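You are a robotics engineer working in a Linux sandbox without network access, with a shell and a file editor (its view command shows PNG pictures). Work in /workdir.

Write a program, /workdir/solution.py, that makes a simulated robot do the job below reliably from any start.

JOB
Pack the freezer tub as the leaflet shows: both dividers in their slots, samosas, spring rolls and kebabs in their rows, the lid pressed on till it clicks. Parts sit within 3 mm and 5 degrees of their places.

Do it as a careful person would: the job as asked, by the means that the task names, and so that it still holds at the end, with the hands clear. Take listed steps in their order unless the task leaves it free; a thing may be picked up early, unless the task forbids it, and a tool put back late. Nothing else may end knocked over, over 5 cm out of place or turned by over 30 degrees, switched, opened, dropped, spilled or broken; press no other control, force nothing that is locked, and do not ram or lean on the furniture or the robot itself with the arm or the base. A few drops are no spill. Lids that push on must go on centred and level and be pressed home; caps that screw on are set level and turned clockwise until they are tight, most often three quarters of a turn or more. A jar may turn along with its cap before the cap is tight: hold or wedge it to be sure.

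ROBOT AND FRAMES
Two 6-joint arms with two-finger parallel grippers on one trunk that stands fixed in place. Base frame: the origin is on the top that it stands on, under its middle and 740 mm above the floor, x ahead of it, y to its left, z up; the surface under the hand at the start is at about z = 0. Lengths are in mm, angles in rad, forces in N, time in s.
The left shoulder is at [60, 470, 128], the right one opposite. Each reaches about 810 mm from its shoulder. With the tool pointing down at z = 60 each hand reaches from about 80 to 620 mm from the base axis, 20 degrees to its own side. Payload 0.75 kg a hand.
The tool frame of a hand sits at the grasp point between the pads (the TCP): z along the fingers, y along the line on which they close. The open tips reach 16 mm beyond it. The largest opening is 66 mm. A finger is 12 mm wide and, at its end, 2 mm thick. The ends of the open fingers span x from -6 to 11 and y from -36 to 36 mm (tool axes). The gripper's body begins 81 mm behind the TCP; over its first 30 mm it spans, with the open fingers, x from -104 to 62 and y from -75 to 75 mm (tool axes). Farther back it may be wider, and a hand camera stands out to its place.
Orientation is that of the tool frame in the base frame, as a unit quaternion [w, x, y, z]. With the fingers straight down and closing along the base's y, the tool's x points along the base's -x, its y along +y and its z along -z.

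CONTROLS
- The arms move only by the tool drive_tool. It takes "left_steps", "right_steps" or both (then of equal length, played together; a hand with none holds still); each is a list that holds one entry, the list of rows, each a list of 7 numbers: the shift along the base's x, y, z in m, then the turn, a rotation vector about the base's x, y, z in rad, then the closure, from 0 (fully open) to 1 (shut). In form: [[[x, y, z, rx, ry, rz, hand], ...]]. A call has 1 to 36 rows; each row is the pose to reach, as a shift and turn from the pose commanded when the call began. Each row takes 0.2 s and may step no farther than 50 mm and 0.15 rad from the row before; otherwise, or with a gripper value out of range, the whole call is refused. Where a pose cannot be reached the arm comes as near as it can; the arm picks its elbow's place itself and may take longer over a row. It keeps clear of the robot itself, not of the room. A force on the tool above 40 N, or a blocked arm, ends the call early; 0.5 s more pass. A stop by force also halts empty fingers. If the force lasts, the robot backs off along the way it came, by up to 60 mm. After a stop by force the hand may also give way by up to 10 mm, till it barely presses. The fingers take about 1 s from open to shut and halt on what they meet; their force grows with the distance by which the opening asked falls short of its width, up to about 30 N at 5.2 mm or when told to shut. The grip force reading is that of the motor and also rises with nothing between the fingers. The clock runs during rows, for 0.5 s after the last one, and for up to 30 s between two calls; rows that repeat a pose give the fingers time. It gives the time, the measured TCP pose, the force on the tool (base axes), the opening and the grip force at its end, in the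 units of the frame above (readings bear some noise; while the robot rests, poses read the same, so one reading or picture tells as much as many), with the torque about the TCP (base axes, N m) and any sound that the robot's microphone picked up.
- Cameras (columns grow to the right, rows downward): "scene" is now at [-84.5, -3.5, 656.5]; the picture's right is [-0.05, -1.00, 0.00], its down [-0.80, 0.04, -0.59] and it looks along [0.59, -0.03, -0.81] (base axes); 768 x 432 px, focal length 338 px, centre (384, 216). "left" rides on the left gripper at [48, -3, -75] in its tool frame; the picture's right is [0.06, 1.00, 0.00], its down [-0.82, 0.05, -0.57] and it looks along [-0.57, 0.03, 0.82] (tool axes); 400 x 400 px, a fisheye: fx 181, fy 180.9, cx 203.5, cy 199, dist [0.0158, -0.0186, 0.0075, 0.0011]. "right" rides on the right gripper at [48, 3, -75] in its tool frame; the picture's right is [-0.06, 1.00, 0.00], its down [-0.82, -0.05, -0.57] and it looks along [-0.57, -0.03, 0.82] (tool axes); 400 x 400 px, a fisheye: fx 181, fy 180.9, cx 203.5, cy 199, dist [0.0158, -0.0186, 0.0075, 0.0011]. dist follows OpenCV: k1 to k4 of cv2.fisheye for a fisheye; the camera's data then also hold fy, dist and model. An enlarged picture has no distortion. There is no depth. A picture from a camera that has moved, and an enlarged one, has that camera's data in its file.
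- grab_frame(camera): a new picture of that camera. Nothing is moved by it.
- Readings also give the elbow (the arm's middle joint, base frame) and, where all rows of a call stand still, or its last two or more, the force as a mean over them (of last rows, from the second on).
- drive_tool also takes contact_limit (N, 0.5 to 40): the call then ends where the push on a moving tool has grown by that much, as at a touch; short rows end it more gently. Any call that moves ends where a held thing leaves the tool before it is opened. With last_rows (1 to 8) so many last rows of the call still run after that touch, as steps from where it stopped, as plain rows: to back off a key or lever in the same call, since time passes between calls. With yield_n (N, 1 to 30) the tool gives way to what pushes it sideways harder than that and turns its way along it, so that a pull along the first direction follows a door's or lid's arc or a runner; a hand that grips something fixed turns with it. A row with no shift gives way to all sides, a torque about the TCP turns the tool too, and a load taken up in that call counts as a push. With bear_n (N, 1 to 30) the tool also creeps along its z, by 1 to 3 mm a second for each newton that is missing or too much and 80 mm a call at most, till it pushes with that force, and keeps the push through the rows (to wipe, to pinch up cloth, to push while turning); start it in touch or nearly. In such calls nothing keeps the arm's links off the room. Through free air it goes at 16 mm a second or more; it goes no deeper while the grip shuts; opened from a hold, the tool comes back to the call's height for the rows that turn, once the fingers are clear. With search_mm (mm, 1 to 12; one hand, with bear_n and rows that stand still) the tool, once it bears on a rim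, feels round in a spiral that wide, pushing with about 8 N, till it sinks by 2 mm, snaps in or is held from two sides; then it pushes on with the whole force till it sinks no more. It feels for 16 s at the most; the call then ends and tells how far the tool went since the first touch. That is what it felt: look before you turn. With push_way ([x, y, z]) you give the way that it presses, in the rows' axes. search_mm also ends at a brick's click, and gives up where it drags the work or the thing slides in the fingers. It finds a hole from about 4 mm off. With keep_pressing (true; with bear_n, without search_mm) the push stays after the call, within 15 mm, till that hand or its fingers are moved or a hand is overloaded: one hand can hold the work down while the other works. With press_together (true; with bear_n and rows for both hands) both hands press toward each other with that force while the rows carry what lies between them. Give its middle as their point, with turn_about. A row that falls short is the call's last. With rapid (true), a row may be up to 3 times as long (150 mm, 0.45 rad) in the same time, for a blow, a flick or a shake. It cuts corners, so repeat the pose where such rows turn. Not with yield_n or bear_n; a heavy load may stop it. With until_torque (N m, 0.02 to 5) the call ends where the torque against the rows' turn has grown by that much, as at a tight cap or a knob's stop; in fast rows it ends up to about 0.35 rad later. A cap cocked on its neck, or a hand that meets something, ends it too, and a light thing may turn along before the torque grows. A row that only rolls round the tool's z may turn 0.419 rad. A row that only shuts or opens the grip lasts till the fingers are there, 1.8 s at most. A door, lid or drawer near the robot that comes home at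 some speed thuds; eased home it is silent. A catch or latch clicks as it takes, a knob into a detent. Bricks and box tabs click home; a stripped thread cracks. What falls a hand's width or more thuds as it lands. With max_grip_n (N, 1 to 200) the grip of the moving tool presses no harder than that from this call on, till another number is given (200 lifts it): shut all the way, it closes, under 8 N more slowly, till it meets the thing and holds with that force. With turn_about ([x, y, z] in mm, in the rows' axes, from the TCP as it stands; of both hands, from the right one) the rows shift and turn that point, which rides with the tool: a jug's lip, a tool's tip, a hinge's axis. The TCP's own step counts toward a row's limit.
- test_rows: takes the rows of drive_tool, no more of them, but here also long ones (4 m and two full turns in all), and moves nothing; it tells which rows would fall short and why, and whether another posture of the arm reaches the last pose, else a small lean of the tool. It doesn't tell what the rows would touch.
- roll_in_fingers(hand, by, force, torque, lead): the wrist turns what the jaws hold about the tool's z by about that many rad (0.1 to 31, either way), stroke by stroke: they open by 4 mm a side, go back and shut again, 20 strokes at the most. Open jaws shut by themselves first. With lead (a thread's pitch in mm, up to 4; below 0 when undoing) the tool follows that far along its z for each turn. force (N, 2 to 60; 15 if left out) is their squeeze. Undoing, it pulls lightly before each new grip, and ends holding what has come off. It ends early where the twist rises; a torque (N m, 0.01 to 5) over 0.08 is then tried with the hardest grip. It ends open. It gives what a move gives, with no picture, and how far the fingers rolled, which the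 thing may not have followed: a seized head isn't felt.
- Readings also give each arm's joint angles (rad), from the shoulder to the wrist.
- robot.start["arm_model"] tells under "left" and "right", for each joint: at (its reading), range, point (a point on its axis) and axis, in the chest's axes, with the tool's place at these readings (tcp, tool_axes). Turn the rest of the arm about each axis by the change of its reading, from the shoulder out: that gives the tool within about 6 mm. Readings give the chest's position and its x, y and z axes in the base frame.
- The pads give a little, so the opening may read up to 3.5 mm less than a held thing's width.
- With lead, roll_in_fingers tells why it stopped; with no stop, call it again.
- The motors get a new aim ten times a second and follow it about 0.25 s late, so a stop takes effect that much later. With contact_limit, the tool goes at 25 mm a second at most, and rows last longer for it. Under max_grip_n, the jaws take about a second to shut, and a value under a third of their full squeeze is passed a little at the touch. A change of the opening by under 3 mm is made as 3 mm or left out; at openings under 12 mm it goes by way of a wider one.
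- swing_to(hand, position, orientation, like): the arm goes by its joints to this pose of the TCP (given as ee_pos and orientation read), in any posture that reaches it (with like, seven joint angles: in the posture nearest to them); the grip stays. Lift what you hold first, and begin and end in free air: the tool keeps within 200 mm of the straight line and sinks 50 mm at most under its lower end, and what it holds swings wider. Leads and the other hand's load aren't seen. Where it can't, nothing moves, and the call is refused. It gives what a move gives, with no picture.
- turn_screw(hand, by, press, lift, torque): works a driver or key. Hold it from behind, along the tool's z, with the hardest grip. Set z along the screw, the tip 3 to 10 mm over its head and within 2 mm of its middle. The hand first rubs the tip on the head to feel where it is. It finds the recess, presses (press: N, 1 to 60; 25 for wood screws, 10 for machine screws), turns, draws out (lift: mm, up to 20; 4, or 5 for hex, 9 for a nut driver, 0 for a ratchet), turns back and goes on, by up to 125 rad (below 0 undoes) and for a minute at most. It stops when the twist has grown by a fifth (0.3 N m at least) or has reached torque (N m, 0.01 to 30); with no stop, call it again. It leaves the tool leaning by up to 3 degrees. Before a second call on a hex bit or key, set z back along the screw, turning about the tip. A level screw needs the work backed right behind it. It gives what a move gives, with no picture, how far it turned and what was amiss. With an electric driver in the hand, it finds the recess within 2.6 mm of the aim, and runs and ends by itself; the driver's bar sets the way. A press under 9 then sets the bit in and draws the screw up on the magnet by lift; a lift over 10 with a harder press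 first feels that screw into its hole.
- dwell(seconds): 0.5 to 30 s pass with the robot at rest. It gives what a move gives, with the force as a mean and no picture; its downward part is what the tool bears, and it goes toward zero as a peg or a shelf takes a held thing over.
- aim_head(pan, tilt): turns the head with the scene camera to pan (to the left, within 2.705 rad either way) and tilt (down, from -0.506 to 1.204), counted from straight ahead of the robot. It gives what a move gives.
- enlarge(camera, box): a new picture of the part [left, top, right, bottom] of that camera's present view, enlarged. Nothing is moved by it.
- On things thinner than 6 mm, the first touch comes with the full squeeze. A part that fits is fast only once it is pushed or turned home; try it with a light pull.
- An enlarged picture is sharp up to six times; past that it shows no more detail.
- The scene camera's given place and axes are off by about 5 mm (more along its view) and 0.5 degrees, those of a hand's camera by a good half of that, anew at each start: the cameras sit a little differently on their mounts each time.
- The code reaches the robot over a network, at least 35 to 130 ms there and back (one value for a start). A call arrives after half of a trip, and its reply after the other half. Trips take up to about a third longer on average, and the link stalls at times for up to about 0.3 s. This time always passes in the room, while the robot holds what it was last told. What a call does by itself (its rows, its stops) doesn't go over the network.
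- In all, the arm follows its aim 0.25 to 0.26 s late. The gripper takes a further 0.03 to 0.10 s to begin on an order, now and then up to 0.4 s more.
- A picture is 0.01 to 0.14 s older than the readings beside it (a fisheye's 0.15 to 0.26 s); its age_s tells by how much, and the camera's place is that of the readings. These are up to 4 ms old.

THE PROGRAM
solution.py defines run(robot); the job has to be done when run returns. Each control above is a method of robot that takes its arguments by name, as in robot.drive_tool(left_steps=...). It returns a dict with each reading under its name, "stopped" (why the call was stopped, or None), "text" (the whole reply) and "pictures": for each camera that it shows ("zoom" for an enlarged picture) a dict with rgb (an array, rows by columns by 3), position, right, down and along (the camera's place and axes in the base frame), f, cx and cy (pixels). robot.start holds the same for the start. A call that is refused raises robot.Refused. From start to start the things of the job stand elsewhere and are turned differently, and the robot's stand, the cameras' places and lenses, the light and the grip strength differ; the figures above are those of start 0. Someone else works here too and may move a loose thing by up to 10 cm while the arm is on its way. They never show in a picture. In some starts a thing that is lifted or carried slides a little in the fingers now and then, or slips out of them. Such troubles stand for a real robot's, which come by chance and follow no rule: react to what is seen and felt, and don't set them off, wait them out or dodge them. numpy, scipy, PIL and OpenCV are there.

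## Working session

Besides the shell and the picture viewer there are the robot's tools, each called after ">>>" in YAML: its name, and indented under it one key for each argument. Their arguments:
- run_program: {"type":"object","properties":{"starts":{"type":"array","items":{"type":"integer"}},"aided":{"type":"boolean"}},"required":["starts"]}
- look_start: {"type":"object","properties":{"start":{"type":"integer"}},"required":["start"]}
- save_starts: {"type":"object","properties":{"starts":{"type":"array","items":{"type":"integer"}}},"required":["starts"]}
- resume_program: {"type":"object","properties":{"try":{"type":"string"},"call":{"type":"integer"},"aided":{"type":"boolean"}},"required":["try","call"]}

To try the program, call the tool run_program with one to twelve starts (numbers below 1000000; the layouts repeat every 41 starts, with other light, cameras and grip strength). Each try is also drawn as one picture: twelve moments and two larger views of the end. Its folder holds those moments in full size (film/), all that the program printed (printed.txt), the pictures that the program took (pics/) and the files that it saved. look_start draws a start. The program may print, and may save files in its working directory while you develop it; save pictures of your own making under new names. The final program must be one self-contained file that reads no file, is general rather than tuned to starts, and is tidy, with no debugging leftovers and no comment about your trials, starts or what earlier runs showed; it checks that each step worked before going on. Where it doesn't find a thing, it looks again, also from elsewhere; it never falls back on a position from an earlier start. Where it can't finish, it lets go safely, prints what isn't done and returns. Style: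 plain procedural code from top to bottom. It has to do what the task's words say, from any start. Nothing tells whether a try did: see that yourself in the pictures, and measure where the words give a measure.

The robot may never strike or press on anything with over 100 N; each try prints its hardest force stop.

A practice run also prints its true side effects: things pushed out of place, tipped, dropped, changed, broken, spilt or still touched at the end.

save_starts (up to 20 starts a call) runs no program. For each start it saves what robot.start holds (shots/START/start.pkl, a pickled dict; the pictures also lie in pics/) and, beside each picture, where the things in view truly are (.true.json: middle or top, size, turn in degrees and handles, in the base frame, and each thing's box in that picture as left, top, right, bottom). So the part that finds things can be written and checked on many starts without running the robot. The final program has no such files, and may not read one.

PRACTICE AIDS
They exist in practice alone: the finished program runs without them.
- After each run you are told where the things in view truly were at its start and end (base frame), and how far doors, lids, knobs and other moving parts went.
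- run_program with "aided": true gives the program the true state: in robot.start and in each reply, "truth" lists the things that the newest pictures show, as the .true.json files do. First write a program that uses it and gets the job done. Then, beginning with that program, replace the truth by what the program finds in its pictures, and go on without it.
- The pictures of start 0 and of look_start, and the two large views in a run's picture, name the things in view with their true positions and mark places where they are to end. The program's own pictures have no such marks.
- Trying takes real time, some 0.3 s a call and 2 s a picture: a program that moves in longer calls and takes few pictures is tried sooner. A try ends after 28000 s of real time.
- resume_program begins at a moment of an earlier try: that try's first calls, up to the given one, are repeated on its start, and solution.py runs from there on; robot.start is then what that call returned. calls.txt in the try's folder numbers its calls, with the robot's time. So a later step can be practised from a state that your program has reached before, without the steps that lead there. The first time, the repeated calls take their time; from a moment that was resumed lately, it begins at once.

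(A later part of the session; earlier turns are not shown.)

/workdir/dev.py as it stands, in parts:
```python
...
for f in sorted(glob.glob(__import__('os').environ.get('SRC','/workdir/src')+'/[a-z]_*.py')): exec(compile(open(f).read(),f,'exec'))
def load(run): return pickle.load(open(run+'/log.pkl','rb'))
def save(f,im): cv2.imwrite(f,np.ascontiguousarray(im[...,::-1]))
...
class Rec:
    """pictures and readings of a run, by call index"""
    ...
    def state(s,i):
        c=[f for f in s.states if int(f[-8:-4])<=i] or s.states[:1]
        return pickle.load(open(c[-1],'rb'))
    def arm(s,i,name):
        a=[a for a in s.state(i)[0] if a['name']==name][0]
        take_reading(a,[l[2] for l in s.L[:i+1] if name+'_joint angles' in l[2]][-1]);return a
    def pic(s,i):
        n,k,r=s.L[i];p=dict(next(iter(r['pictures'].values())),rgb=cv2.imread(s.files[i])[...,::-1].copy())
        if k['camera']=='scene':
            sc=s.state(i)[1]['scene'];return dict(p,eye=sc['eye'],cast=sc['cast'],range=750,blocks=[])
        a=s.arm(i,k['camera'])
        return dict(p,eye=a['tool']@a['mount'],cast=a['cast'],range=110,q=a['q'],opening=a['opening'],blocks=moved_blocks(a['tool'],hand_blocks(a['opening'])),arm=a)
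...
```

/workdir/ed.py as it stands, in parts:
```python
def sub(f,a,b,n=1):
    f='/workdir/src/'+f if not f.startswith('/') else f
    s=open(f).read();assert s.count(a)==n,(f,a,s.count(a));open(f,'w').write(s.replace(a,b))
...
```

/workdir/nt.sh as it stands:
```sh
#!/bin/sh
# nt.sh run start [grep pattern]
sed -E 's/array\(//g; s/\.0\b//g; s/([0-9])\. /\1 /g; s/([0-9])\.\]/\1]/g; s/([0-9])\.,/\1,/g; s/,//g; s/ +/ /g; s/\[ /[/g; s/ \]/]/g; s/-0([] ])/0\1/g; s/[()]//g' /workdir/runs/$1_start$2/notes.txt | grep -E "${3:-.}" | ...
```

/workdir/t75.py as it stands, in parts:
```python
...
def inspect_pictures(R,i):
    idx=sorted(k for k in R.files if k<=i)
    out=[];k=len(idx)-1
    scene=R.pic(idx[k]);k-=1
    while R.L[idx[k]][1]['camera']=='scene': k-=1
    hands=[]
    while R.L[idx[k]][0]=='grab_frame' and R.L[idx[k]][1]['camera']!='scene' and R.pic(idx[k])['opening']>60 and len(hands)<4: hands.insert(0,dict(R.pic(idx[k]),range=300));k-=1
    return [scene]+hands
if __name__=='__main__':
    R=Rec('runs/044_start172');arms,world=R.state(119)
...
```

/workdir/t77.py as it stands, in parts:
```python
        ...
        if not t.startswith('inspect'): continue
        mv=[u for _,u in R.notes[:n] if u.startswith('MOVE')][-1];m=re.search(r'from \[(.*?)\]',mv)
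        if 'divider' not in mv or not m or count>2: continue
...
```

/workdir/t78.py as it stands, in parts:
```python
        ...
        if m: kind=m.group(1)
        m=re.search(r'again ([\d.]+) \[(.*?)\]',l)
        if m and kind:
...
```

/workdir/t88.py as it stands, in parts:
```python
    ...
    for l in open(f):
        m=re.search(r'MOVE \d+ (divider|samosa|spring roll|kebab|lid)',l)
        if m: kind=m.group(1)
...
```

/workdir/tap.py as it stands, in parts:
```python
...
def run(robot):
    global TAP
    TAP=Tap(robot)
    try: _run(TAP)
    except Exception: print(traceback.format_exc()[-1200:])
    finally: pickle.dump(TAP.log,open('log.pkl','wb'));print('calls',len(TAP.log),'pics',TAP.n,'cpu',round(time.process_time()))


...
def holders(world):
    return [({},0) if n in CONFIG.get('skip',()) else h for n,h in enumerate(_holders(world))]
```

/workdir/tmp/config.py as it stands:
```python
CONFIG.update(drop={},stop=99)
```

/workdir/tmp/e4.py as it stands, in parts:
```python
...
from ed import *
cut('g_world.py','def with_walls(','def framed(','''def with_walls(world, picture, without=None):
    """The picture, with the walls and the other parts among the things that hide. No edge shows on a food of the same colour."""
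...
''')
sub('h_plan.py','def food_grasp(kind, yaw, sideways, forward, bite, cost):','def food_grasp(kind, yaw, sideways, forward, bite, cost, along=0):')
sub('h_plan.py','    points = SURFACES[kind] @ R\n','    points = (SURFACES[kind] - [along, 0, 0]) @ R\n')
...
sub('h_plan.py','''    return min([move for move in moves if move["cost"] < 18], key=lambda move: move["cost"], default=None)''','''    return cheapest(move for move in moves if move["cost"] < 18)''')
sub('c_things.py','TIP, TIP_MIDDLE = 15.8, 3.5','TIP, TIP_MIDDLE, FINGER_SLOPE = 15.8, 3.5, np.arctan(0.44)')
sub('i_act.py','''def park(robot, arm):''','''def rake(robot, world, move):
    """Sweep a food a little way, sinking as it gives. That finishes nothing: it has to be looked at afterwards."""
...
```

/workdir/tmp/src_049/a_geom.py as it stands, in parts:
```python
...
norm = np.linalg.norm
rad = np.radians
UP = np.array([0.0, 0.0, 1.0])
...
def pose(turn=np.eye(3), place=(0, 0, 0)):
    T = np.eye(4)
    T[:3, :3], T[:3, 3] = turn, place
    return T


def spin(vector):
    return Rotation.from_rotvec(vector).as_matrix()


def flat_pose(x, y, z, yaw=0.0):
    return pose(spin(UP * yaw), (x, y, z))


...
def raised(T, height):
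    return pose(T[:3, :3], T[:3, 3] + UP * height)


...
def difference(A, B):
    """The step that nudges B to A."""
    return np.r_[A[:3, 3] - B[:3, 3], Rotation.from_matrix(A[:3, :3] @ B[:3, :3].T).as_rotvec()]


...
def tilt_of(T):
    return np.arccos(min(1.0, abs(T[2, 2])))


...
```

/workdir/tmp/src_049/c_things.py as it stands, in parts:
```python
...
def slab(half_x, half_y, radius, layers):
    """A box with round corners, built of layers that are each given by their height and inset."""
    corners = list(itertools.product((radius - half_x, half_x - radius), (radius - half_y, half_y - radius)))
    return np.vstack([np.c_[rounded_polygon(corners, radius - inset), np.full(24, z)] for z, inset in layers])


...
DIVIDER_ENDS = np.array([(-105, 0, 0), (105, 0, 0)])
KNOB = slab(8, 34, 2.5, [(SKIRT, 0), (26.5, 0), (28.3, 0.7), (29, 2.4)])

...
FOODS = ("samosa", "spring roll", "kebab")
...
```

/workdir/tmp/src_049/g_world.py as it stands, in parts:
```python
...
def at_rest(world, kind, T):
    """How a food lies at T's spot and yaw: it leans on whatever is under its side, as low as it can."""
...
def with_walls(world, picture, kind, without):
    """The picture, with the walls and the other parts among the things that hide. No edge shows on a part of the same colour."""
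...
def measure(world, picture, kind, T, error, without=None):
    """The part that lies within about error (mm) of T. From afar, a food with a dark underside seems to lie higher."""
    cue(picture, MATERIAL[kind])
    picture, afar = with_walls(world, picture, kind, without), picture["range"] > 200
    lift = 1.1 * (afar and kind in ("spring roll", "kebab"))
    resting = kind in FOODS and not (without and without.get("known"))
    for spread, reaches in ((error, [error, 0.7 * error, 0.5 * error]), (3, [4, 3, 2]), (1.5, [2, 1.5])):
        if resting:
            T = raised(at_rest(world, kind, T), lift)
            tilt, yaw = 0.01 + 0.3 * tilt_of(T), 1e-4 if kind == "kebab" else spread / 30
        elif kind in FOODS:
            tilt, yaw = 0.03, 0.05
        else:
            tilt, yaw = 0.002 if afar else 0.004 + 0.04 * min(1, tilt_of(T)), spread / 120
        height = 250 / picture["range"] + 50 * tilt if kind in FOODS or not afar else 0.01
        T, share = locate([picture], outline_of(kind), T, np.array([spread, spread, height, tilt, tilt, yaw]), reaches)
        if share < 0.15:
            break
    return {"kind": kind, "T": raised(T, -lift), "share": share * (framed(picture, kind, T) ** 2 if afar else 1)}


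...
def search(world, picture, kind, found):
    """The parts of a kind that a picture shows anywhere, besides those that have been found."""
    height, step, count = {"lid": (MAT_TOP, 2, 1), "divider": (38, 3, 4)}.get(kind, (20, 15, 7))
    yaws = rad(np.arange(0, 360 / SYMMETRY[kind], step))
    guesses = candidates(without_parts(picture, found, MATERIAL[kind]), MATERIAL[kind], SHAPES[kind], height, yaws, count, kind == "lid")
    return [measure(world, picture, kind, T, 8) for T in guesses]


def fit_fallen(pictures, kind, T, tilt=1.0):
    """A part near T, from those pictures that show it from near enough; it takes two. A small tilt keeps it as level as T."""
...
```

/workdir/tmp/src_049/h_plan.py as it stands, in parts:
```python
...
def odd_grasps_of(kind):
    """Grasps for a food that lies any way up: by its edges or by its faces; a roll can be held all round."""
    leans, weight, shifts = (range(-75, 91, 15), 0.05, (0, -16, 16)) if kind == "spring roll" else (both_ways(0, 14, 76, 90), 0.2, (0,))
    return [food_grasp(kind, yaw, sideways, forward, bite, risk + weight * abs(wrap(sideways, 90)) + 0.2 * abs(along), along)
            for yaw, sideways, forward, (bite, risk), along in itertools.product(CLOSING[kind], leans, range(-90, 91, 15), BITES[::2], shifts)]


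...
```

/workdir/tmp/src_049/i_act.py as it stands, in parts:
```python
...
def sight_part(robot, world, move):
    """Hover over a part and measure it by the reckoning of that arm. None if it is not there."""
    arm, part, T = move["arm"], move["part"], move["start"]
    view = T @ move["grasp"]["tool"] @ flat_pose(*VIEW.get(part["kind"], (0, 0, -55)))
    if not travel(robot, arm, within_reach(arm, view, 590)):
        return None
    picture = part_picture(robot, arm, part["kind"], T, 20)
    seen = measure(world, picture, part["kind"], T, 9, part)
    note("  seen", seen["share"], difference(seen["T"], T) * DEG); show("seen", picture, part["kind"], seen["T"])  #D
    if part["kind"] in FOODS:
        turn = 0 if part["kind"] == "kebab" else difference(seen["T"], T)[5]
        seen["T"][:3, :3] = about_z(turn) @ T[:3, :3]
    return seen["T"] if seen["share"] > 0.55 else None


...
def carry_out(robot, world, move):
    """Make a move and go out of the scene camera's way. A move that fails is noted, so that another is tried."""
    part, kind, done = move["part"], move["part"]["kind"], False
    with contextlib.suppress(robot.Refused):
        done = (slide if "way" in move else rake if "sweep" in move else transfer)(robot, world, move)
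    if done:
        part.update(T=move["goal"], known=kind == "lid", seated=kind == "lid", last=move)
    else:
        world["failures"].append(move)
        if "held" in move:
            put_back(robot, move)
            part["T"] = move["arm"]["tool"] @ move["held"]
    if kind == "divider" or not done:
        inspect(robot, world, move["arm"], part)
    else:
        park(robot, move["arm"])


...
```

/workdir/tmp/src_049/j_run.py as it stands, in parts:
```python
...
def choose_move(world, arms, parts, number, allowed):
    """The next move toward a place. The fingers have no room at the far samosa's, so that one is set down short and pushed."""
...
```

```bash
cd /workdir && cat > t89.py <<'EOF'
exec(open('/workdir/dev.py').read())
import re,os
from multiprocessing import Pool
def note(*a): pass
def one(r):
    try: R=Rec(r)
    except Exception: return []
    out=[];start=None
    for i,t in R.notes:
        if t.startswith('MOVE'):
            m=re.search(r'spring roll \w+ from \[(.*?)\]',t);start=np.array(m.group(1).split(),float) if m else None
        if start is not None and t.startswith('seen'):
          try:
            k=max(k for k in R.files if k<=i);p=R.pic(k);world=R.state(k)[1]
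            part=min(world['parts'],key=lambda q:norm(q['T'][:3,3]-start))
            tr=[o for o in R.L[k][2].get('truth',[]) if o['name']=='spring roll']
            if not tr or part['kind']!='spring roll': continue
            o=min(tr,key=lambda o:norm(o['centre']-start))
            if norm(o['centre']-start)>20: continue
            flat=measure(world,p,'spring roll',part['T'],9,part)
            edge=measure(world,p,'spring roll',raised(flat['T'],2)@pose(spin([np.pi/2,0,0])),4,(part.update(known=True),part)[1])
            out.append((r[5:],i,o.get('tilt',0),round(np.degrees(tilt_of(part['T']))),round(flat['share'],2),round(edge['share'],2)))
          except Exception as e: pass
    return out
if __name__=='__main__':
    O=sum(Pool(2).map(one,[r for r in sorted(glob.glob('runs/0[2-5]*_start*')) if os.path.exists(r+'/log.pkl') and r[5:8]>='028']),[])
    A=np.array([o[2:] for o in O],float);f=(A[:,0]<40)|(A[:,0]>140)
    print(len(O),'flat truth: flat share',np.percentile(A[f,2],[0,1,5,50]),'edge share',np.percentile(A[f,3],[50,95,99,100]),'edge-flat',np.percentile(A[f,3]-A[f,2],[50,95,99,100]))
    for o,ff in zip(O,f):
        if not ff or o[5]-o[4]>-.15: print(o)
EOF
time python t89.py
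cat > t90.py <<'EOF'
exec(open('t75.py').read().split("if __name__")[0])
import re,os
from multiprocessing import Pool
def one(r):
    try: R=Rec(r)
    except Exception: return []
    out=[];start=None
    for i,t in R.notes:
        if t.startswith('MOVE'): roll='spring roll' in t
        if t.startswith('inspect') and roll:
          try:
            world=R.state(i-5)[1];P=inspect_pictures(R,i)
            spot=np.array(re.search(r'\[(.*?)\]',t).group(1).split(),float)
            tr=[o for k in range(i-12,i+1) for o in R.L[k][2].get('truth',[]) if o['name']=='spring roll']
            o=min(tr,key=lambda o:norm(o['centre']-spot))
            if norm(o['centre']-spot)>15: continue
            mv=[u for j,u in R.notes if u.startswith('MOVE') and j<i][-1];m=re.search(r'from \[(.*?)\]',mv)
            part=min([q for q in world['parts'] if q['kind']=='spring roll'],key=lambda q:norm(q['T'][:3,3]-(np.array(m.group(1).split(),float) if m else spot)))
            P=[with_walls(world,p,'spring roll',part) for p in P]
            T=at_rest(world,'spring roll',flat_pose(*spot,rad(o['yaw'])))
            flat=fit_fallen(P,'spring roll',T,.02);edge=fit_fallen(P,'spring roll',raised(flat['T'],2)@pose(spin([np.pi/2,0,0])),.02)
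            out.append((r[5:],i,len(P),o.get('tilt',0),round(flat['share'],2),round(edge['share'],2),round(flat['T'][2,3]-T[2,3],1)))
          except Exception as e: out.append((r,i,repr(e)[:50]))
    return out
if __name__=='__main__':
    for o in sum(Pool(2).map(one,[r for r in sorted(glob.glob('runs/0[2-5]*_start*')) if os.path.exists(r+'/log.pkl') and r[5:8]>='028']),[]): print(*o)
EOF
time python t90.py
```

```text
399 flat truth: flat share [0.5  0.81 0.9  0.98] edge share [0.78 0.85 0.91 0.98] edge-flat [-0.2  -0.1   0.02  0.15]
('028_start43', 428, 29, 26, np.float64(0.98), np.float64(0.92))
('028_start43', 568, 180, 0, np.float64(0.83), np.float64(0.85))
('029_start41', 459, 0, 3, np.float64(0.83), np.float64(0.7))
('029_start41', 522, 45, 56, np.float64(0.95), np.float64(0.58))
('029_start41', 589, 57, 58, np.float64(0.97), np.float64(0.85))
('029_start41', 650, 42, 43, np.float64(1.0), np.float64(0.65))
('029_start41', 707, 0, 0, np.float64(0.9), np.float64(0.78))
('029_start42', 706, 55, 54, np.float64(1.0), np.float64(0.85))
('029_start42', 760, 0, 0, np.float64(0.98), np.float64(0.87))
('029_start44', 631, 57, 36, np.float64(0.66), np.float64(0.55))
('029_start44', 664, 97, 0, np.float64(0.54), np.float64(0.5))
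('029_start44', 686, 97, 9, np.float64(0.51), np.float64(0.59))
('029_start44', 708, 97, 0, np.float64(0.46), np.float64(0.49))
('029_start44', 730, 97, 10, np.float64(0.5), np.float64(0.53))
('029_start47', 419, 28, 30, np.float64(0.88), np.float64(0.86))
('029_start47', 505, 180, 51, np.float64(0.91), np.float64(0.97))
('029_start47', 587, 38, 44, np.float64(0.98), np.float64(0.84))
('029_start50', 734, 152, 0, np.float64(1.0), np.float64(0.92))
('029_start50', 767, 157, 77, np.float64(0.96), np.float64(0.98))
('029_start50', 799, 158, 0, np.float64(0.95), np.float64(0.85))
('029_start53', 563, 0, 0, np.float64(0.9), np.float64(0.88))
('029_start53', 687, 65, 64, np.float64(1.0), np.float64(0.87))
('029_start53', 748, 73, 42, np.float64(0.81), np.float64(0.82))
('029_start53', 770, 73, 87, np.float64(0.83), np.float64(0.9))
('029_start53', 853, 0, 0, np.float64(0.98), np.float64(0.88))
('030_start44', 545, 36, 38, np.float64(1.0), np.float64(0.9))
('030_start44', 604, 58, 47, np.float64(0.65), np.float64(0.54))
('030_start44', 633, 58, 38, np.float64(0.59), np.float64(0.6))
('030_start44', 665, 58, 38, np.float64(0.61), np.float64(0.59))
('030_start44', 697, 57, 44, np.float64(0.6), np.float64(0.65))
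('030_start44', 728, 56, 39, np.float64(0.65), np.float64(0.58))
('030_start44', 760, 56, 35, np.float64(0.71), np.float64(0.73))
('030_start44', 791, 58, 50, np.float64(0.65), np.float64(0.62))
('030_start44', 825, 57, 44, np.float64(0.65), np.float64(0.6))
('030_start44', 857, 57, 46, np.float64(0.7), np.float64(0.69))
('030_start44', 887, 58, 43, np.float64(0.72), np.float64(0.67))
('030_start44', 918, 58, 55, np.float64(0.94), np.float64(0.88))
('030_start45', 832, 34, 36, np.float64(0.91), np.float64(0.78))
('030_start45', 943, 53, 38, np.float64(0.98), np.float64(0.77))
('030_start45', 1005, 90, 71, np.float64(0.98), np.float64(0.88))
('030_start46', 562, 0, 0, np.float64(0.97), np.float64(0.83))
('030_start50', 688, 39, 33, np.float64(0.74), np.float64(0.74))
('030_start50', 719, 39, 22, np.float64(0.5), np.float64(0.65))
('030_start50', 741, 39, 23, np.float64(0.85), np.float64(0.9))
('030_start50', 772, 40, 19, np.float64(0.55), np.float64(0.65))
('030_start50', 794, 40, 27, np.float64(0.9), np.float64(0.91))
('030_start50', 827, 17, 17, np.float64(0.91), np.float64(0.81))
('030_start50', 860, 16, 14, np.float64(0.88), np.float64(0.77))
('030_start50', 1151, 33, 35, np.float64(0.78), np.float64(0.67))
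('030_start50', 1205, 180, 0, np.float64(0.97), np.float64(0.85))
('032_start89', 401, 30, 0, np.float64(0.95), np.float64(0.82))
('035_start125', 381, 0, 0, np.float64(0.9), np.float64(0.85))
('035_start125', 410, 0, 0, np.float64(0.95), np.float64(0.83))
('035_start125', 464, 180, 0, np.float64(0.92), np.float64(0.85))
('035_start130', 365, 0, 0, np.float64(0.9), np.float64(0.85))
('035_start130', 445, 30, 12, np.float64(0.88), np.float64(0.75))
('035_start132', 541, 0, 0, np.float64(0.97), np.float64(0.88))
('035_start135', 452, 0, 0, np.float64(0.93), np.float64(0.81))
('044_start264', 328, 0, 0, np.float64(0.98), np.float64(0.87))
('044_start335', 352, 30, 0, np.float64(0.9), np.float64(0.88))
('049_start67', 333, 0, 0, np.float64(0.85), np.float64(0.77))
('050_start111', 328, 0, 0, np.float64(1.0), np.float64(0.87))
('050_start111', 388, 0, 0, np.float64(0.92), np.float64(0.8))
('050_start343', 279, 180, 0, np.float64(0.92), np.float64(0.78))
('050_start343', 374, 14, 14, np.float64(0.93), np.float64(0.8))
('050_start67', 430, 0, 0, np.float64(0.93), np.float64(0.83))
('050_start68', 457, 82, 0, np.float64(0.57), np.float64(0.98))
('050_start68', 486, 90, 0, np.float64(0.57), np.float64(1.0))
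028_start43 423 5 29 0.54 0.57 -1.7
028_start45 437 5 90 0.9 0.96 -0.3
028_start47 442 5 43 0.57 0.65 23.1
028_start47 505 5 24 0.86 0.77 2.5
028_start47 594 5 42 0.66 0.55 4.6
028_start47 651 5 42 0.59 0.56 3.7
028_start47 689 5 42 0.64 0.51 4.6
028_start47 727 5 42 0.65 0.55 4.3
028_start47 836 5 42 0.57 0.56 3.9
028_start50 435 5 180 1.0 0.89 -0.6
028_start50 502 5 0 0.98 0.85 -1.1
028_start58 462 5 0 1.0 0.8 2.6
028_start58 523 5 0 0.95 0.92 1.0
028_start59 465 5 0 1.0 0.89 -0.2
028_start59 525 5 0 1.0 0.89 -0.0
029_start41 516 5 45 0.99 0.97 1.8
029_start41 583 5 57 0.79 0.71 -4.8
029_start41 644 5 42 0.67 0.78 -2.2
029_start42 582 5 32 1.0 0.92 1.5
029_start42 642 5 25 0.49 0.46 -3.0
029_start42 700 5 55 0.94 0.86 1.0
029_start44 564 5 37 0.97 0.84 -1.5
029_start44 625 5 57 0.85 0.84 7.3
029_start44 658 5 97 0.71 0.72 2.6
029_start44 680 5 97 0.72 0.73 2.4
029_start44 702 5 97 0.72 0.72 2.2
029_start44 724 5 97 0.7 0.71 1.7
029_start44 746 5 97 0.72 0.73 1.7
029_start44 766 5 97 0.73 0.73 1.6
029_start44 786 5 97 0.71 0.73 2.2
029_start44 806 5 97 0.73 0.73 1.3
029_start47 413 5 28 0.79 0.67 -5.3
029_start47 477 5 180 0.92 0.83 0.2
029_start47 499 5 180 0.98 0.89 0.4
029_start47 559 5 38 0.95 0.88 -3.4
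029_start47 581 5 38 0.91 0.78 -0.9
029_start47 668 4 180 0.96 0.92 1.8
029_start50 540 5 152 1.0 0.87 2.7
029_start50 604 5 180 0.95 0.84 1.1
029_start50 761 5 157 0.98 0.94 4.7
029_start50 793 5 158 0.97 0.94 3.3
029_start50 953 5 17 0.33 0.35 -1.4
029_start50 1007 5 17 0.38 0.35 2.3
029_start50 1061 5 17 0.39 0.35 2.7
029_start50 1115 5 17 0.36 0.33 -0.7
029_start50 1169 5 17 0.35 0.32 3.5
029_start53 618 5 37 0.73 0.67 -0.1
029_start53 681 5 65 0.74 0.7 0.1
029_start53 742 5 73 0.68 0.71 7.1
029_start53 764 5 73 0.58 0.57 17.6
030_start44 480 5 0 1.0 0.9 -0.8
030_start44 539 5 36 0.96 0.87 -0.2
030_start44 598 5 58 0.9 0.86 2.4
030_start44 627 5 58 0.62 0.62 5.8
030_start44 659 5 58 0.6 0.63 5.8
030_start44 691 5 57 0.62 0.62 6.1
030_start44 722 5 56 0.6 0.61 6.9
030_start44 754 5 56 0.62 0.61 6.6
030_start44 785 5 58 0.61 0.64 8.0
030_start44 819 5 57 0.61 0.62 6.4
030_start44 851 5 57 0.58 0.59 6.6
030_start44 881 5 58 0.62 0.63 5.1
030_start44 912 5 58 0.59 0.62 5.8
030_start44 944 5 28 0.77 0.73 2.2
030_start45 826 5 34 0.86 0.82 3.7
030_start45 937 5 53 0.96 0.87 1.0
030_start45 999 5 90 0.76 0.95 -0.1
030_start46 622 5 0 0.98 0.97 2.5
030_start46 683 5 22 0.66 0.66 10.7
030_start46 748 5 164 0.92 0.89 0.5
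030_start50 587 5 180 1.0 0.89 1.4
030_start50 652 5 13 0.87 0.69 15.3
030_start50 682 5 39 0.76 0.77 18.0
030_start50 713 5 39 0.68 0.62 -1.2
030_start50 735 5 39 0.71 0.79 16.0
030_start50 766 5 40 0.78 0.84 6.0
030_start50 788 5 40 0.67 0.76 4.8
030_start50 821 5 17 0.73 0.66 15.9
030_start50 853 5 16 0.75 0.57 -0.1
030_start50 886 5 16 0.78 0.54 0.4
030_start50 1145 5 33 0.78 0.9 1.7
032_start86 425 5 0 0.99 0.86 -0.7
032_start86 533 4 0 0.99 0.92 2.4
035_start132 446 5 0 0.95 0.94 -7.0
035_start135 414 4 0 1.0 0.99 -0.9
035_start140 862 3 0 0.97 0.61 2.0
043_start343 420 4 0 0.97 0.72 3.7
043_start343 447 4 0 0.98 0.82 5.5
043_start343 506 4 0 0.99 0.86 4.2
044_start296 388 5 0 0.99 0.83 -0.6
044_start370 487 4 0 0.88 0.63 2.3
044_start378 408 5 180 0.97 0.98 -1.2
049_start64 571 4 0 0.98 0.79 4.3
049_start67 430 5 0 0.97 0.72 -0.7
049_start69 576 5 0 0.91 0.77 -0.4
050_start378 413 5 0 0.94 0.75 -1.6
050_start68 451 5 82 0.93 0.92 2.7
real	0m18.128s
user	0m29.953s
sys	0m1.029s

real	0m19.250s
user	0m33.344s
sys	0m0.873s
```

```bash
cd /workdir && python - <<'EOF'
from ed import *
sub("g_world.py",'''    resting = kind in FOODS and not (without and without.get("known"))
''','''    resting = kind in FOODS and tilt_of(T) < rad(75) and not (without and without.get("known"))
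''')
sub("c_things.py",'''KNOB = slab(''','''ON_EDGE = pose(spin([np.pi / 2, 0, 0]), 2 * UP)
KNOB = slab(''')
sub("i_act.py",'''    """Hover over a part and measure it by the reckoning of that arm. None if it is not there."""
''','''    """Hover over a part and measure it by the reckoning of that arm. None if it is not there, or is a roll that stands on edge."""
''')
sub("i_act.py",'''    if part["kind"] in FOODS:
        turn = 0 if part["kind"] == "kebab" else difference(seen["T"], T)[5]
''','''    if part["kind"] == "spring roll" and tilt_of(T) < rad(15):
        if measure(world, picture, "spring roll", seen["T"] @ ON_EDGE, 4, part)["share"] > max(0.75, seen["share"] + 0.2):
            note("  on edge")  #D
            part.update(T=T @ ON_EDGE, known=True)
            move["explained"] = True
            return None
    if part["kind"] in FOODS:
        turn = 0 if part["kind"] == "kebab" else difference(seen["T"], T)[5]
''')
sub("i_act.py",'''    if kind == "divider" or not done:
''','''    if kind == "divider" or not (done or move.get("explained")):
''')
EOF
cat > t91.py <<'EOF'
exec(open('/workdir/dev.py').read())
R=Rec('runs/050_start68')
for i,spots in ((454,[None,flat_pose(130,0,11.3,.3),flat_pose(300,150,23.3,1),flat_pose(150,250,11.3,2)]),(483,[None,5,6,7])):
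    for s in spots:
        arms,world=R.state(i)
        part=min([p for p in world['parts'] if p['kind']=='spring roll'],key=lambda p:norm(p['T'][:2,3]-([585,154] if i==454 else [322,-108])))
        if isinstance(s,int): part=holders(world)[s][0]
        elif s is not None: part['T']=s
        part.update(T=part['T']@ON_EDGE,known=True)
        m=choose_move(world,arms,[part],8,2)
        print(i,part['T'][:3,3],m and (m['arm']['name'],round(m['cost'],1),'rake' if 'sweep' in m else '', 'lean at start',round(np.degrees(tilt_of(m['start']@m['grasp']['tool']))),'laid',round(np.degrees(tilt_of(m.get('goal',np.eye(4))))),'w',round(m['grasp'].get('width',0),1)))
EOF
python t91.py; sed -n 1,80p tap.py
```

```text
454 [585.02 154.62  13.41] ('left', np.float64(10.0), '', 'lean at start', 45, 'laid', 62, 'w', np.float64(22.6))
454 [130.    0.   13.3] ('right', np.float64(9.2), '', 'lean at start', 15, 'laid', 62, 'w', np.float64(22.6))
454 [300.  150.   25.3] ('right', np.float64(9.3), '', 'lean at start', 30, 'laid', 62, 'w', np.float64(22.6))
454 [150.  250.   13.3] ('left', np.float64(9.5), '', 'lean at start', 0, 'laid', 62, 'w', np.float64(22.6))
483 [ 322.47 -107.98   29.12] ('right', np.float64(10.4), '', 'lean at start', 15, 'laid', 47, 'w', np.float64(23.8))
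483 [ 484.85 -106.13   29.26] ('right', np.float64(10.0), '', 'lean at start', 15, 'laid', 47, 'w', np.float64(23.8))
483 [ 430.6  -106.36   29.29] ('right', np.float64(9.0), '', 'lean at start', 0, 'laid', 62, 'w', np.float64(22.6))
483 [ 376.25 -104.99   29.26] ('right', np.float64(9.0), '', 'lean at start', 0, 'laid', 62, 'w', np.float64(22.6))


# ---- development only
import pickle,time,traceback
DEG=np.array([1,1,1,57.3,57.3,57.3])
np.set_printoptions(precision=1,suppress=True,linewidth=170)
def note(*a):
    with open('notes.txt','a') as f: print('%4d'%(len(TAP.log)-1),*[round(float(v),2) if isinstance(v,(float,np.floating)) else v for v in a],file=f)
def show(name,p,kind,T):
    im=np.ascontiguousarray(p['rgb']).copy()
    outline=tub_outline if kind=='tub' else outline_of(kind)
    for _,e in outline(inv(p['eye'])@T):
        P=apply(T,e[:,:3]);h=hidden(p['eye'][:3,3],P,p['blocks'],1)
        for q,hh in zip(pixels_of(p,P),h):
            if abs(q).max()<3000: cv2.circle(im,tuple(int(v) for v in q.round()),1,(0,0,255) if hh else (255,0,0),-1)
    cv2.imwrite('v%04d_%s.jpg'%(len(TAP.log)-1,name),im[...,::-1])
def keep(*a):
    thin=lambda d:{k:v for k,v in d.items() if not(isinstance(v,np.ndarray) and v.size>5000 and k!='rgb')}
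    arms,world=a
    arms=[dict(x,lens=dict(thin(x['lens']),rgb=np.zeros((400,400,0))),reply=TAP.thin(x['reply'])) for x in arms]
    pickle.dump((arms,dict(world,scene=dict(thin(world['scene']),rgb=np.zeros((432,768,0))))),open('state%04d.pkl'%(len(TAP.log)-1),'wb'))
class Tap:
    def __init__(s,robot): s.r=robot;s.start=robot.start;s.Refused=robot.Refused;s.log=[('start',{},s.thin(robot.start))];s.truth=robot.start.get('truth');s.n=0
    def thin(s,r): return dict(r,pictures={k:{a:b for a,b in v.items() if a!='rgb'} for k,v in r.get('pictures',{}).items()})
    def __getattr__(s,name):
        def call(**kw):
            try: r=getattr(s.r,name)(**kw)
            except s.Refused as e:
                s.log.append((name,kw,{'refused':str(e)}));raise
            s.log.append((name,kw,s.thin(r)))
            if r.get('truth'): s.truth=r['truth']
            if r.get('pictures'): s.n+=1
            if r.get('stopped'): note('   STOPPED',r['stopped'][:110])
            for k in r:
                if k=='heard' and r[k]: note('   SOUND',r[k])
            return r
        return call
_run=run
def run(robot):
    global TAP
    TAP=Tap(robot)
    try: _run(TAP)
    except Exception: print(traceback.format_exc()[-1200:])
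    finally: pickle.dump(TAP.log,open('log.pkl','wb'));print('calls',len(TAP.log),'pics',TAP.n,'cpu',round(time.process_time()))


INJ={'left':0,'rows':None}
CONFIG=dict(drop={},stop=99)
def stop_here(number): return number>CONFIG['stop']
def inject(move,world):
    """let the part fall after a random number of rows"""
    kind=move['part']['kind']
    if 'rng' not in INJ: INJ['rng']=np.random.default_rng(int(abs(sum(TAP.start['left_joint angles'])*1e4+TAP.start['head pan, tilt'][0]*1e5))+CONFIG.get('seed',0));INJ['n']={}
    n=INJ['n'][kind]=INJ['n'].get(kind,0)+1
    INJ['rows']=None
    if n in CONFIG['drop'].get(kind,()): INJ['rows']=int(INJ['rng'].integers(*CONFIG.get('rows',(3,26))));INJ['arm']=move['arm']
    if INJ['rows'] is not None and CONFIG.get('over'):
        INJ['rows']=None;arm=move['arm'];g=INJ['rng']
        if 'aside' in move and move['part'].get('known'):
            CONFIG['drop'][kind]=tuple(k+1 if k>=n else k for k in CONFIG['drop'][kind]);return
        spot=apply(world['tub'],[g.uniform(-125,105),g.uniform(-140,140),g.uniform(75,110)])
        follow(TAP,arm,straight(arm,raised(arm['tool'],45)))
        travel(TAP,arm,within_reach(arm,pose(arm['tool'][:3,:3],spot),590));INJ['rows']=0
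_send=send
def send(robot,arm,commands,**options):
    if INJ['rows'] is not None and arm is INJ['arm']:
        if len(commands)<=INJ['rows']: INJ['rows']-=len(commands)
        else:
            k,INJ['rows']=INJ['rows'],None
            c=arm['closure']
            if k: _send(robot,arm,commands[:k],**options)
            arm['closure']=max(0,1-(arm['opening']+9)/66);_send(robot,arm,[arm['command']]*4)
            arm['closure']=c;_send(robot,arm,[arm['command']]*4)
            arm['stopped']='the held thing left the tool';note('   DROPPED',arm['tool'][:3,3],arm['opening'])
            return False
    return _send(robot,arm,commands,**options)
_holders=holders
def holders(world):
    return [({},0) if n in CONFIG.get('skip',()) else h for n,h in enumerate(_holders(world))]
```

```bash
cd /workdir && python - <<'EOF'
from ed import *
sub("h_plan.py","(range(-75, 91, 15), 0.05, (0, -16, 16))","(range(-75, 76, 15), 0.05, (0, -16, 16))")
EOF
python t91.py; ls -la runs/050_start68/state04*; cat build.sh; grep -n "def new_arm" -A16 src/d_arm.py; grep -n "def set_up" -A32 src/f_setup.py; sed -n '450,456p;480,485p' runs/050_start68/calls.txt | cut -c1-140
```

```text
454 [585.02 154.62  13.41] ('left', np.float64(14.4), '', 'lean at start', 47, 'laid', 51, 'w', np.float64(23.9))
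454 [130.    0.   13.3] ('right', np.float64(12.2), '', 'lean at start', 21, 'laid', 48, 'w', np.float64(23.8))
454 [300.  150.   25.3] ('left', np.float64(10.9), '', 'lean at start', 15, 'laid', 47, 'w', np.float64(23.8))
454 [150.  250.   13.3] ('left', np.float64(10.9), '', 'lean at start', 15, 'laid', 47, 'w', np.float64(23.8))
483 [ 322.47 -107.98   29.12] ('right', np.float64(10.4), '', 'lean at start', 15, 'laid', 47, 'w', np.float64(23.8))
483 [ 484.85 -106.13   29.26] ('right', np.float64(10.0), '', 'lean at start', 15, 'laid', 47, 'w', np.float64(23.8))
483 [ 430.6  -106.36   29.29] ('right', np.float64(10.0), '', 'lean at start', 15, 'laid', 47, 'w', np.float64(23.8))
483 [ 376.25 -104.99   29.26] ('right', np.float64(10.0), '', 'lean at start', 15, 'laid', 47, 'w', np.float64(23.8))
-rw-r--r-- 1 agent agent 986740 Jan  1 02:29 runs/050_start68/state0404.pkl
-rw-r--r-- 1 agent agent 988092 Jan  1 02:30 runs/050_start68/state0433.pkl
-rw-r--r-- 1 agent agent 989136 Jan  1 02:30 runs/050_start68/state0454.pkl
-rw-r--r-- 1 agent agent 990496 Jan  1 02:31 runs/050_start68/state0483.pkl
#!/bin/sh
# build.sh [extra files]  -> solution.py
cd /workdir && cat src/[a-z]_*.py "$@" > solution.py && python -m py_compile solution.py
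115:def set_up(robot, arms):
116-    """Calibrate the scene camera and the arms, if need be anew from another view. Returns the world without its parts, or None."""
117-    for pan, tilt, lift in ((0.0, 1.0, 0), (-0.15, 0.9, 10), (0.15, 1.05, -10)):
118-        world = look_at_table(robot, pan, tilt, lift)
119-        if world and all(calibrate(robot, world, arm) for arm in arms):
120-            return world
121-    return None
450 735.9 s enlarge
451 736.0 s enlarge
452 747.1 s enlarge
453 747.2 s enlarge
454 747.3 s enlarge
455 752.3 s drive_tool
456 755.0 s drive_tool
480 795.7 s swing_to
481 795.8 s enlarge
482 795.9 s enlarge
483 796.0 s enlarge
484 801.0 s drive_tool
485 802.4 s drive_tool
```

```bash
cd /workdir && cat > resume.py <<'EOF'
"""resume.py state.pkl [config] : dev build that starts from a kept state"""
import sys,pickle,base64,zlib,subprocess,numpy as np
arms,world=pickle.load(open(sys.argv[1],'rb'))
def thin(v):
    if isinstance(v,dict):
        for k in list(v):
            if k=='rgb' and v[k].size: v[k]=np.zeros(v[k].shape[:2]+(0,))
            elif k in('failures',): v[k]=[]
            elif k=='last': del v[k]
            elif isinstance(v[k],np.ndarray) and v[k].size>5000: del v[k]
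            else: thin(v[k])
    elif isinstance(v,list):
        for x in v: thin(x)
thin(arms);thin(world)
blob=base64.b64encode(zlib.compress(pickle.dumps((arms,world)))).decode()
open('tmp/config.py','w').write('''CONFIG.update(%s)
import base64,zlib
_ARMS,_WORLD=pickle.loads(zlib.decompress(base64.b64decode("%s")))
def new_arm(robot,name): return [a for a in _ARMS if a['name']==name][0]
def set_up(robot,arms): return _WORLD
'''%(sys.argv[2],blob))
print(len(blob));subprocess.run('./build.sh cmp.py tap.py tmp/config.py',shell=True)
EOF
python resume.py runs/050_start68/state0454.pkl "drop={},stop=8"
```

```text
9456
```

>>> resume_program:
  try: "runs/050_start68"
  call: 454
  aided: true

```text
start 68: the program ran to its end; ended at 1111 s after 229 calls; force stops 0; side effects: none; picture: runs/051_start68/film.png
truly, at the start (base frame, mm): freezer tub middle [402.0, -108.0, 33.0], turned -90.0 degrees; teal divider middle [245.0, -108.0, 38.0], turned -90.0 degrees; teal divider middle [205.0, -108.0, 38.0], turned -90.0 degrees; samosa middle [191.0, 135.0, 23.0], turned 162.0 degrees; samosa middle [371.0, 256.0, 23.0], turned 113.0 degrees; samosa middle [385.0, 171.0, 23.0], turned -166.0 degrees; spring roll middle [466.0, 312.0, 24.0], turned -119.0 degrees; spring roll middle [545.0, 198.0, 19.0], turned -170.0 degrees; spring roll middle [300.0, 160.0, 24.0], turned -78.0 degrees; spring roll middle [137.0, -44.0, 12.0], turned -55.0 degrees; kebab middle [485.0, 89.0, 21.0], turned -130.0 degrees; kebab middle [415.0, 93.0, 21.0], turned 61.0 degrees; kebab middle [298.0, 78.0, 21.0], turned -173.0 degrees; kebab middle [201.0, 313.0, 21.0], turned -17.0 degrees; clear lid middle [350.0, -400.0, 27.0], turned 0.0 degrees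; yellow napkin middle [386.0, -694.0, 18.0], its own corners [[355.0, -717.0, 1.0], [272.0, -658.0, 13.0], [461.0, -722.0, 18.0], [483.0, -760.0, 1.0]], 20% lying open
truly, at the end (base frame, mm): freezer tub middle [403.0, -107.0, 33.0], turned -90.0 degrees; teal divider middle [404.0, -163.0, 34.0], turned 180.0 degrees; teal divider middle [403.0, -58.0, 34.0], turned 180.0 degrees; samosa middle [474.0, -24.0, 27.0], turned 152.0 degrees; samosa middle [328.0, -9.0, 27.0], turned 30.0 degrees; samosa middle [398.0, -24.0, 27.0], turned 148.0 degrees; spring roll middle [376.0, -110.0, 28.0], turned 90.0 degrees; spring roll middle [323.0, -111.0, 28.0], turned -90.0 degrees; spring roll middle [430.0, -111.0, 28.0], turned -90.0 degrees; spring roll middle [484.0, -111.0, 28.0], turned 90.0 degrees; kebab middle [485.0, 89.0, 21.0], turned -130.0 degrees; kebab middle [415.0, 93.0, 21.0], turned 61.0 degrees; kebab middle [298.0, 78.0, 21.0], turned -173.0 degrees; kebab middle [201.0, 313.0, 21.0], turned -17.0 degrees; clear lid middle [350.0, -400.0, 27.0], turned 0.0 degrees; yellow napkin middle [386.0, -694.0, 18.0], its own corners [[355.0, -717.0, 1.0], [272.0, -658.0, 13.0], [461.0, -722.0, 18.0], [483.0, -760.0, 1.0]], 20% lying open
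tries 00600000300000 worst (297.8, 13) (90.0, 13)
The tub is packed and closed.
calls 230 pics 75 cpu 37
```

```bash
cd /workdir; ./nt.sh 051 68 "MOVE|edge|inspect|=|seen|STOP" 200 | head -60
```

```text
 3 MOVE 2 samosa right from [477.8 -10.3 26.9] cost 1.61 drop None lean [24 24.7] w 0 push -1 None
 6 seen 0.97 [0.8 -0.8 1.8 -0.1 0 -0.9]
 28 = 2 true [-16.4 -1.2 0.5 0] 0 scene [-16.8 -1 0.5 0.6] 0.92
 28 MOVE 2 samosa right from [459.5 -12.3 27] cost 7.69 drop None lean [16 16.8] w 0 push 1 -1
 31 seen 0.97 [0.3 -0.3 1.8 0.2 0.4 -0.2]
 54 = 2 true [-1.5 -1.1 0.5 1] 0 scene [-2.3 -0.5 0.4 2.3] 0.9
 54 MOVE 2 samosa right from [474 -11.8 26.9] cost 1.36 drop None lean [16 16.6] w 0 push 1 1.32
 57 seen 0.97 [-0.3 -0.7 2.1 -0.1 0.1 -1.1]
 79 inspect 0.99 resting [473.8 -12.1 28.2] [-118.7 0.2] [[470 -24 27] 151 0]
 82 = 2 true [-1.5 -1.1 0.5 1] 0 scene [-2.3 -0.6 0.4 2] 0.92
 82 MOVE 2 samosa right from [474 -11.9 26.9] cost 3.45 drop None lean [24 24.7] w 0 push 1 1.29
 85 seen 1 [-0.7 -0.7 2.3 0 0 -0.9]
 108 inspect 0.99 resting [473.6 -12.3 28] [-118.7 0.2] [[470 -24 27] 151 0]
 111 = 2 true [-1.5 -1.1 0.5 1] 0 scene [-2.3 -0.6 0.4 2.1] 0.9
 111 MOVE 2 samosa right from [473.9 -11.8 26.9] cost 5.81 drop None lean [30 30.6] w 0 push 1 1.34
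 114 seen 0.73 [-0.8 -0.8 2.2 0.1 0.4 -0.5]
 136 inspect 1 resting [473.5 -12.2 28.3] [-118.8 0.2] [[470 -24 27] 151 0]
 139 = 2 true [-1.5 -1.1 0.5 1] 0 scene [-2.3 -0.6 0.4 2.1] 0.92
 139 MOVE 8 spring roll left from [585.7 155.2 11.3] cost 9.41 drop 2.5 lean [25.2 25.2] w 27
 142 seen 0.12 [-6.6 -1.7 -3.5 0 0 0.5]
 142 on edge
 149 MOVE 8 spring roll left from [585.7 155.2 13.3] cost 15.74 drop 2 lean [79.5 46.9] w 24 aside
 152 seen 0.92 [-6.2 -4.6 -3.8 -2.4 0.9 0.4]
 178 MOVE 8 spring roll right from [106.8 -7.2 11.3] cost 5.99 drop 1 lean [20 20] w 27
 181 seen 0.98 [0.3 -0.2 -2.9 -0.1 0 0.5]
 205 = 8 true [1 -0.5 0.5 0] 0 scene [1.3 -0.5 -0.6 0.3] 0.97
 205 MOVE 2 samosa right from [474 -11.9 26.9] cost 8.98 drop None lean [16.5 17] w 0 push 1 1.33
 208 seen 1 [0.4 0.1 1.9 0 0 -0.8]
 229 = 2 true [2.4 -1 0.5 2] 0 scene [1.8 -0.6 0.4 3] 0.9
```

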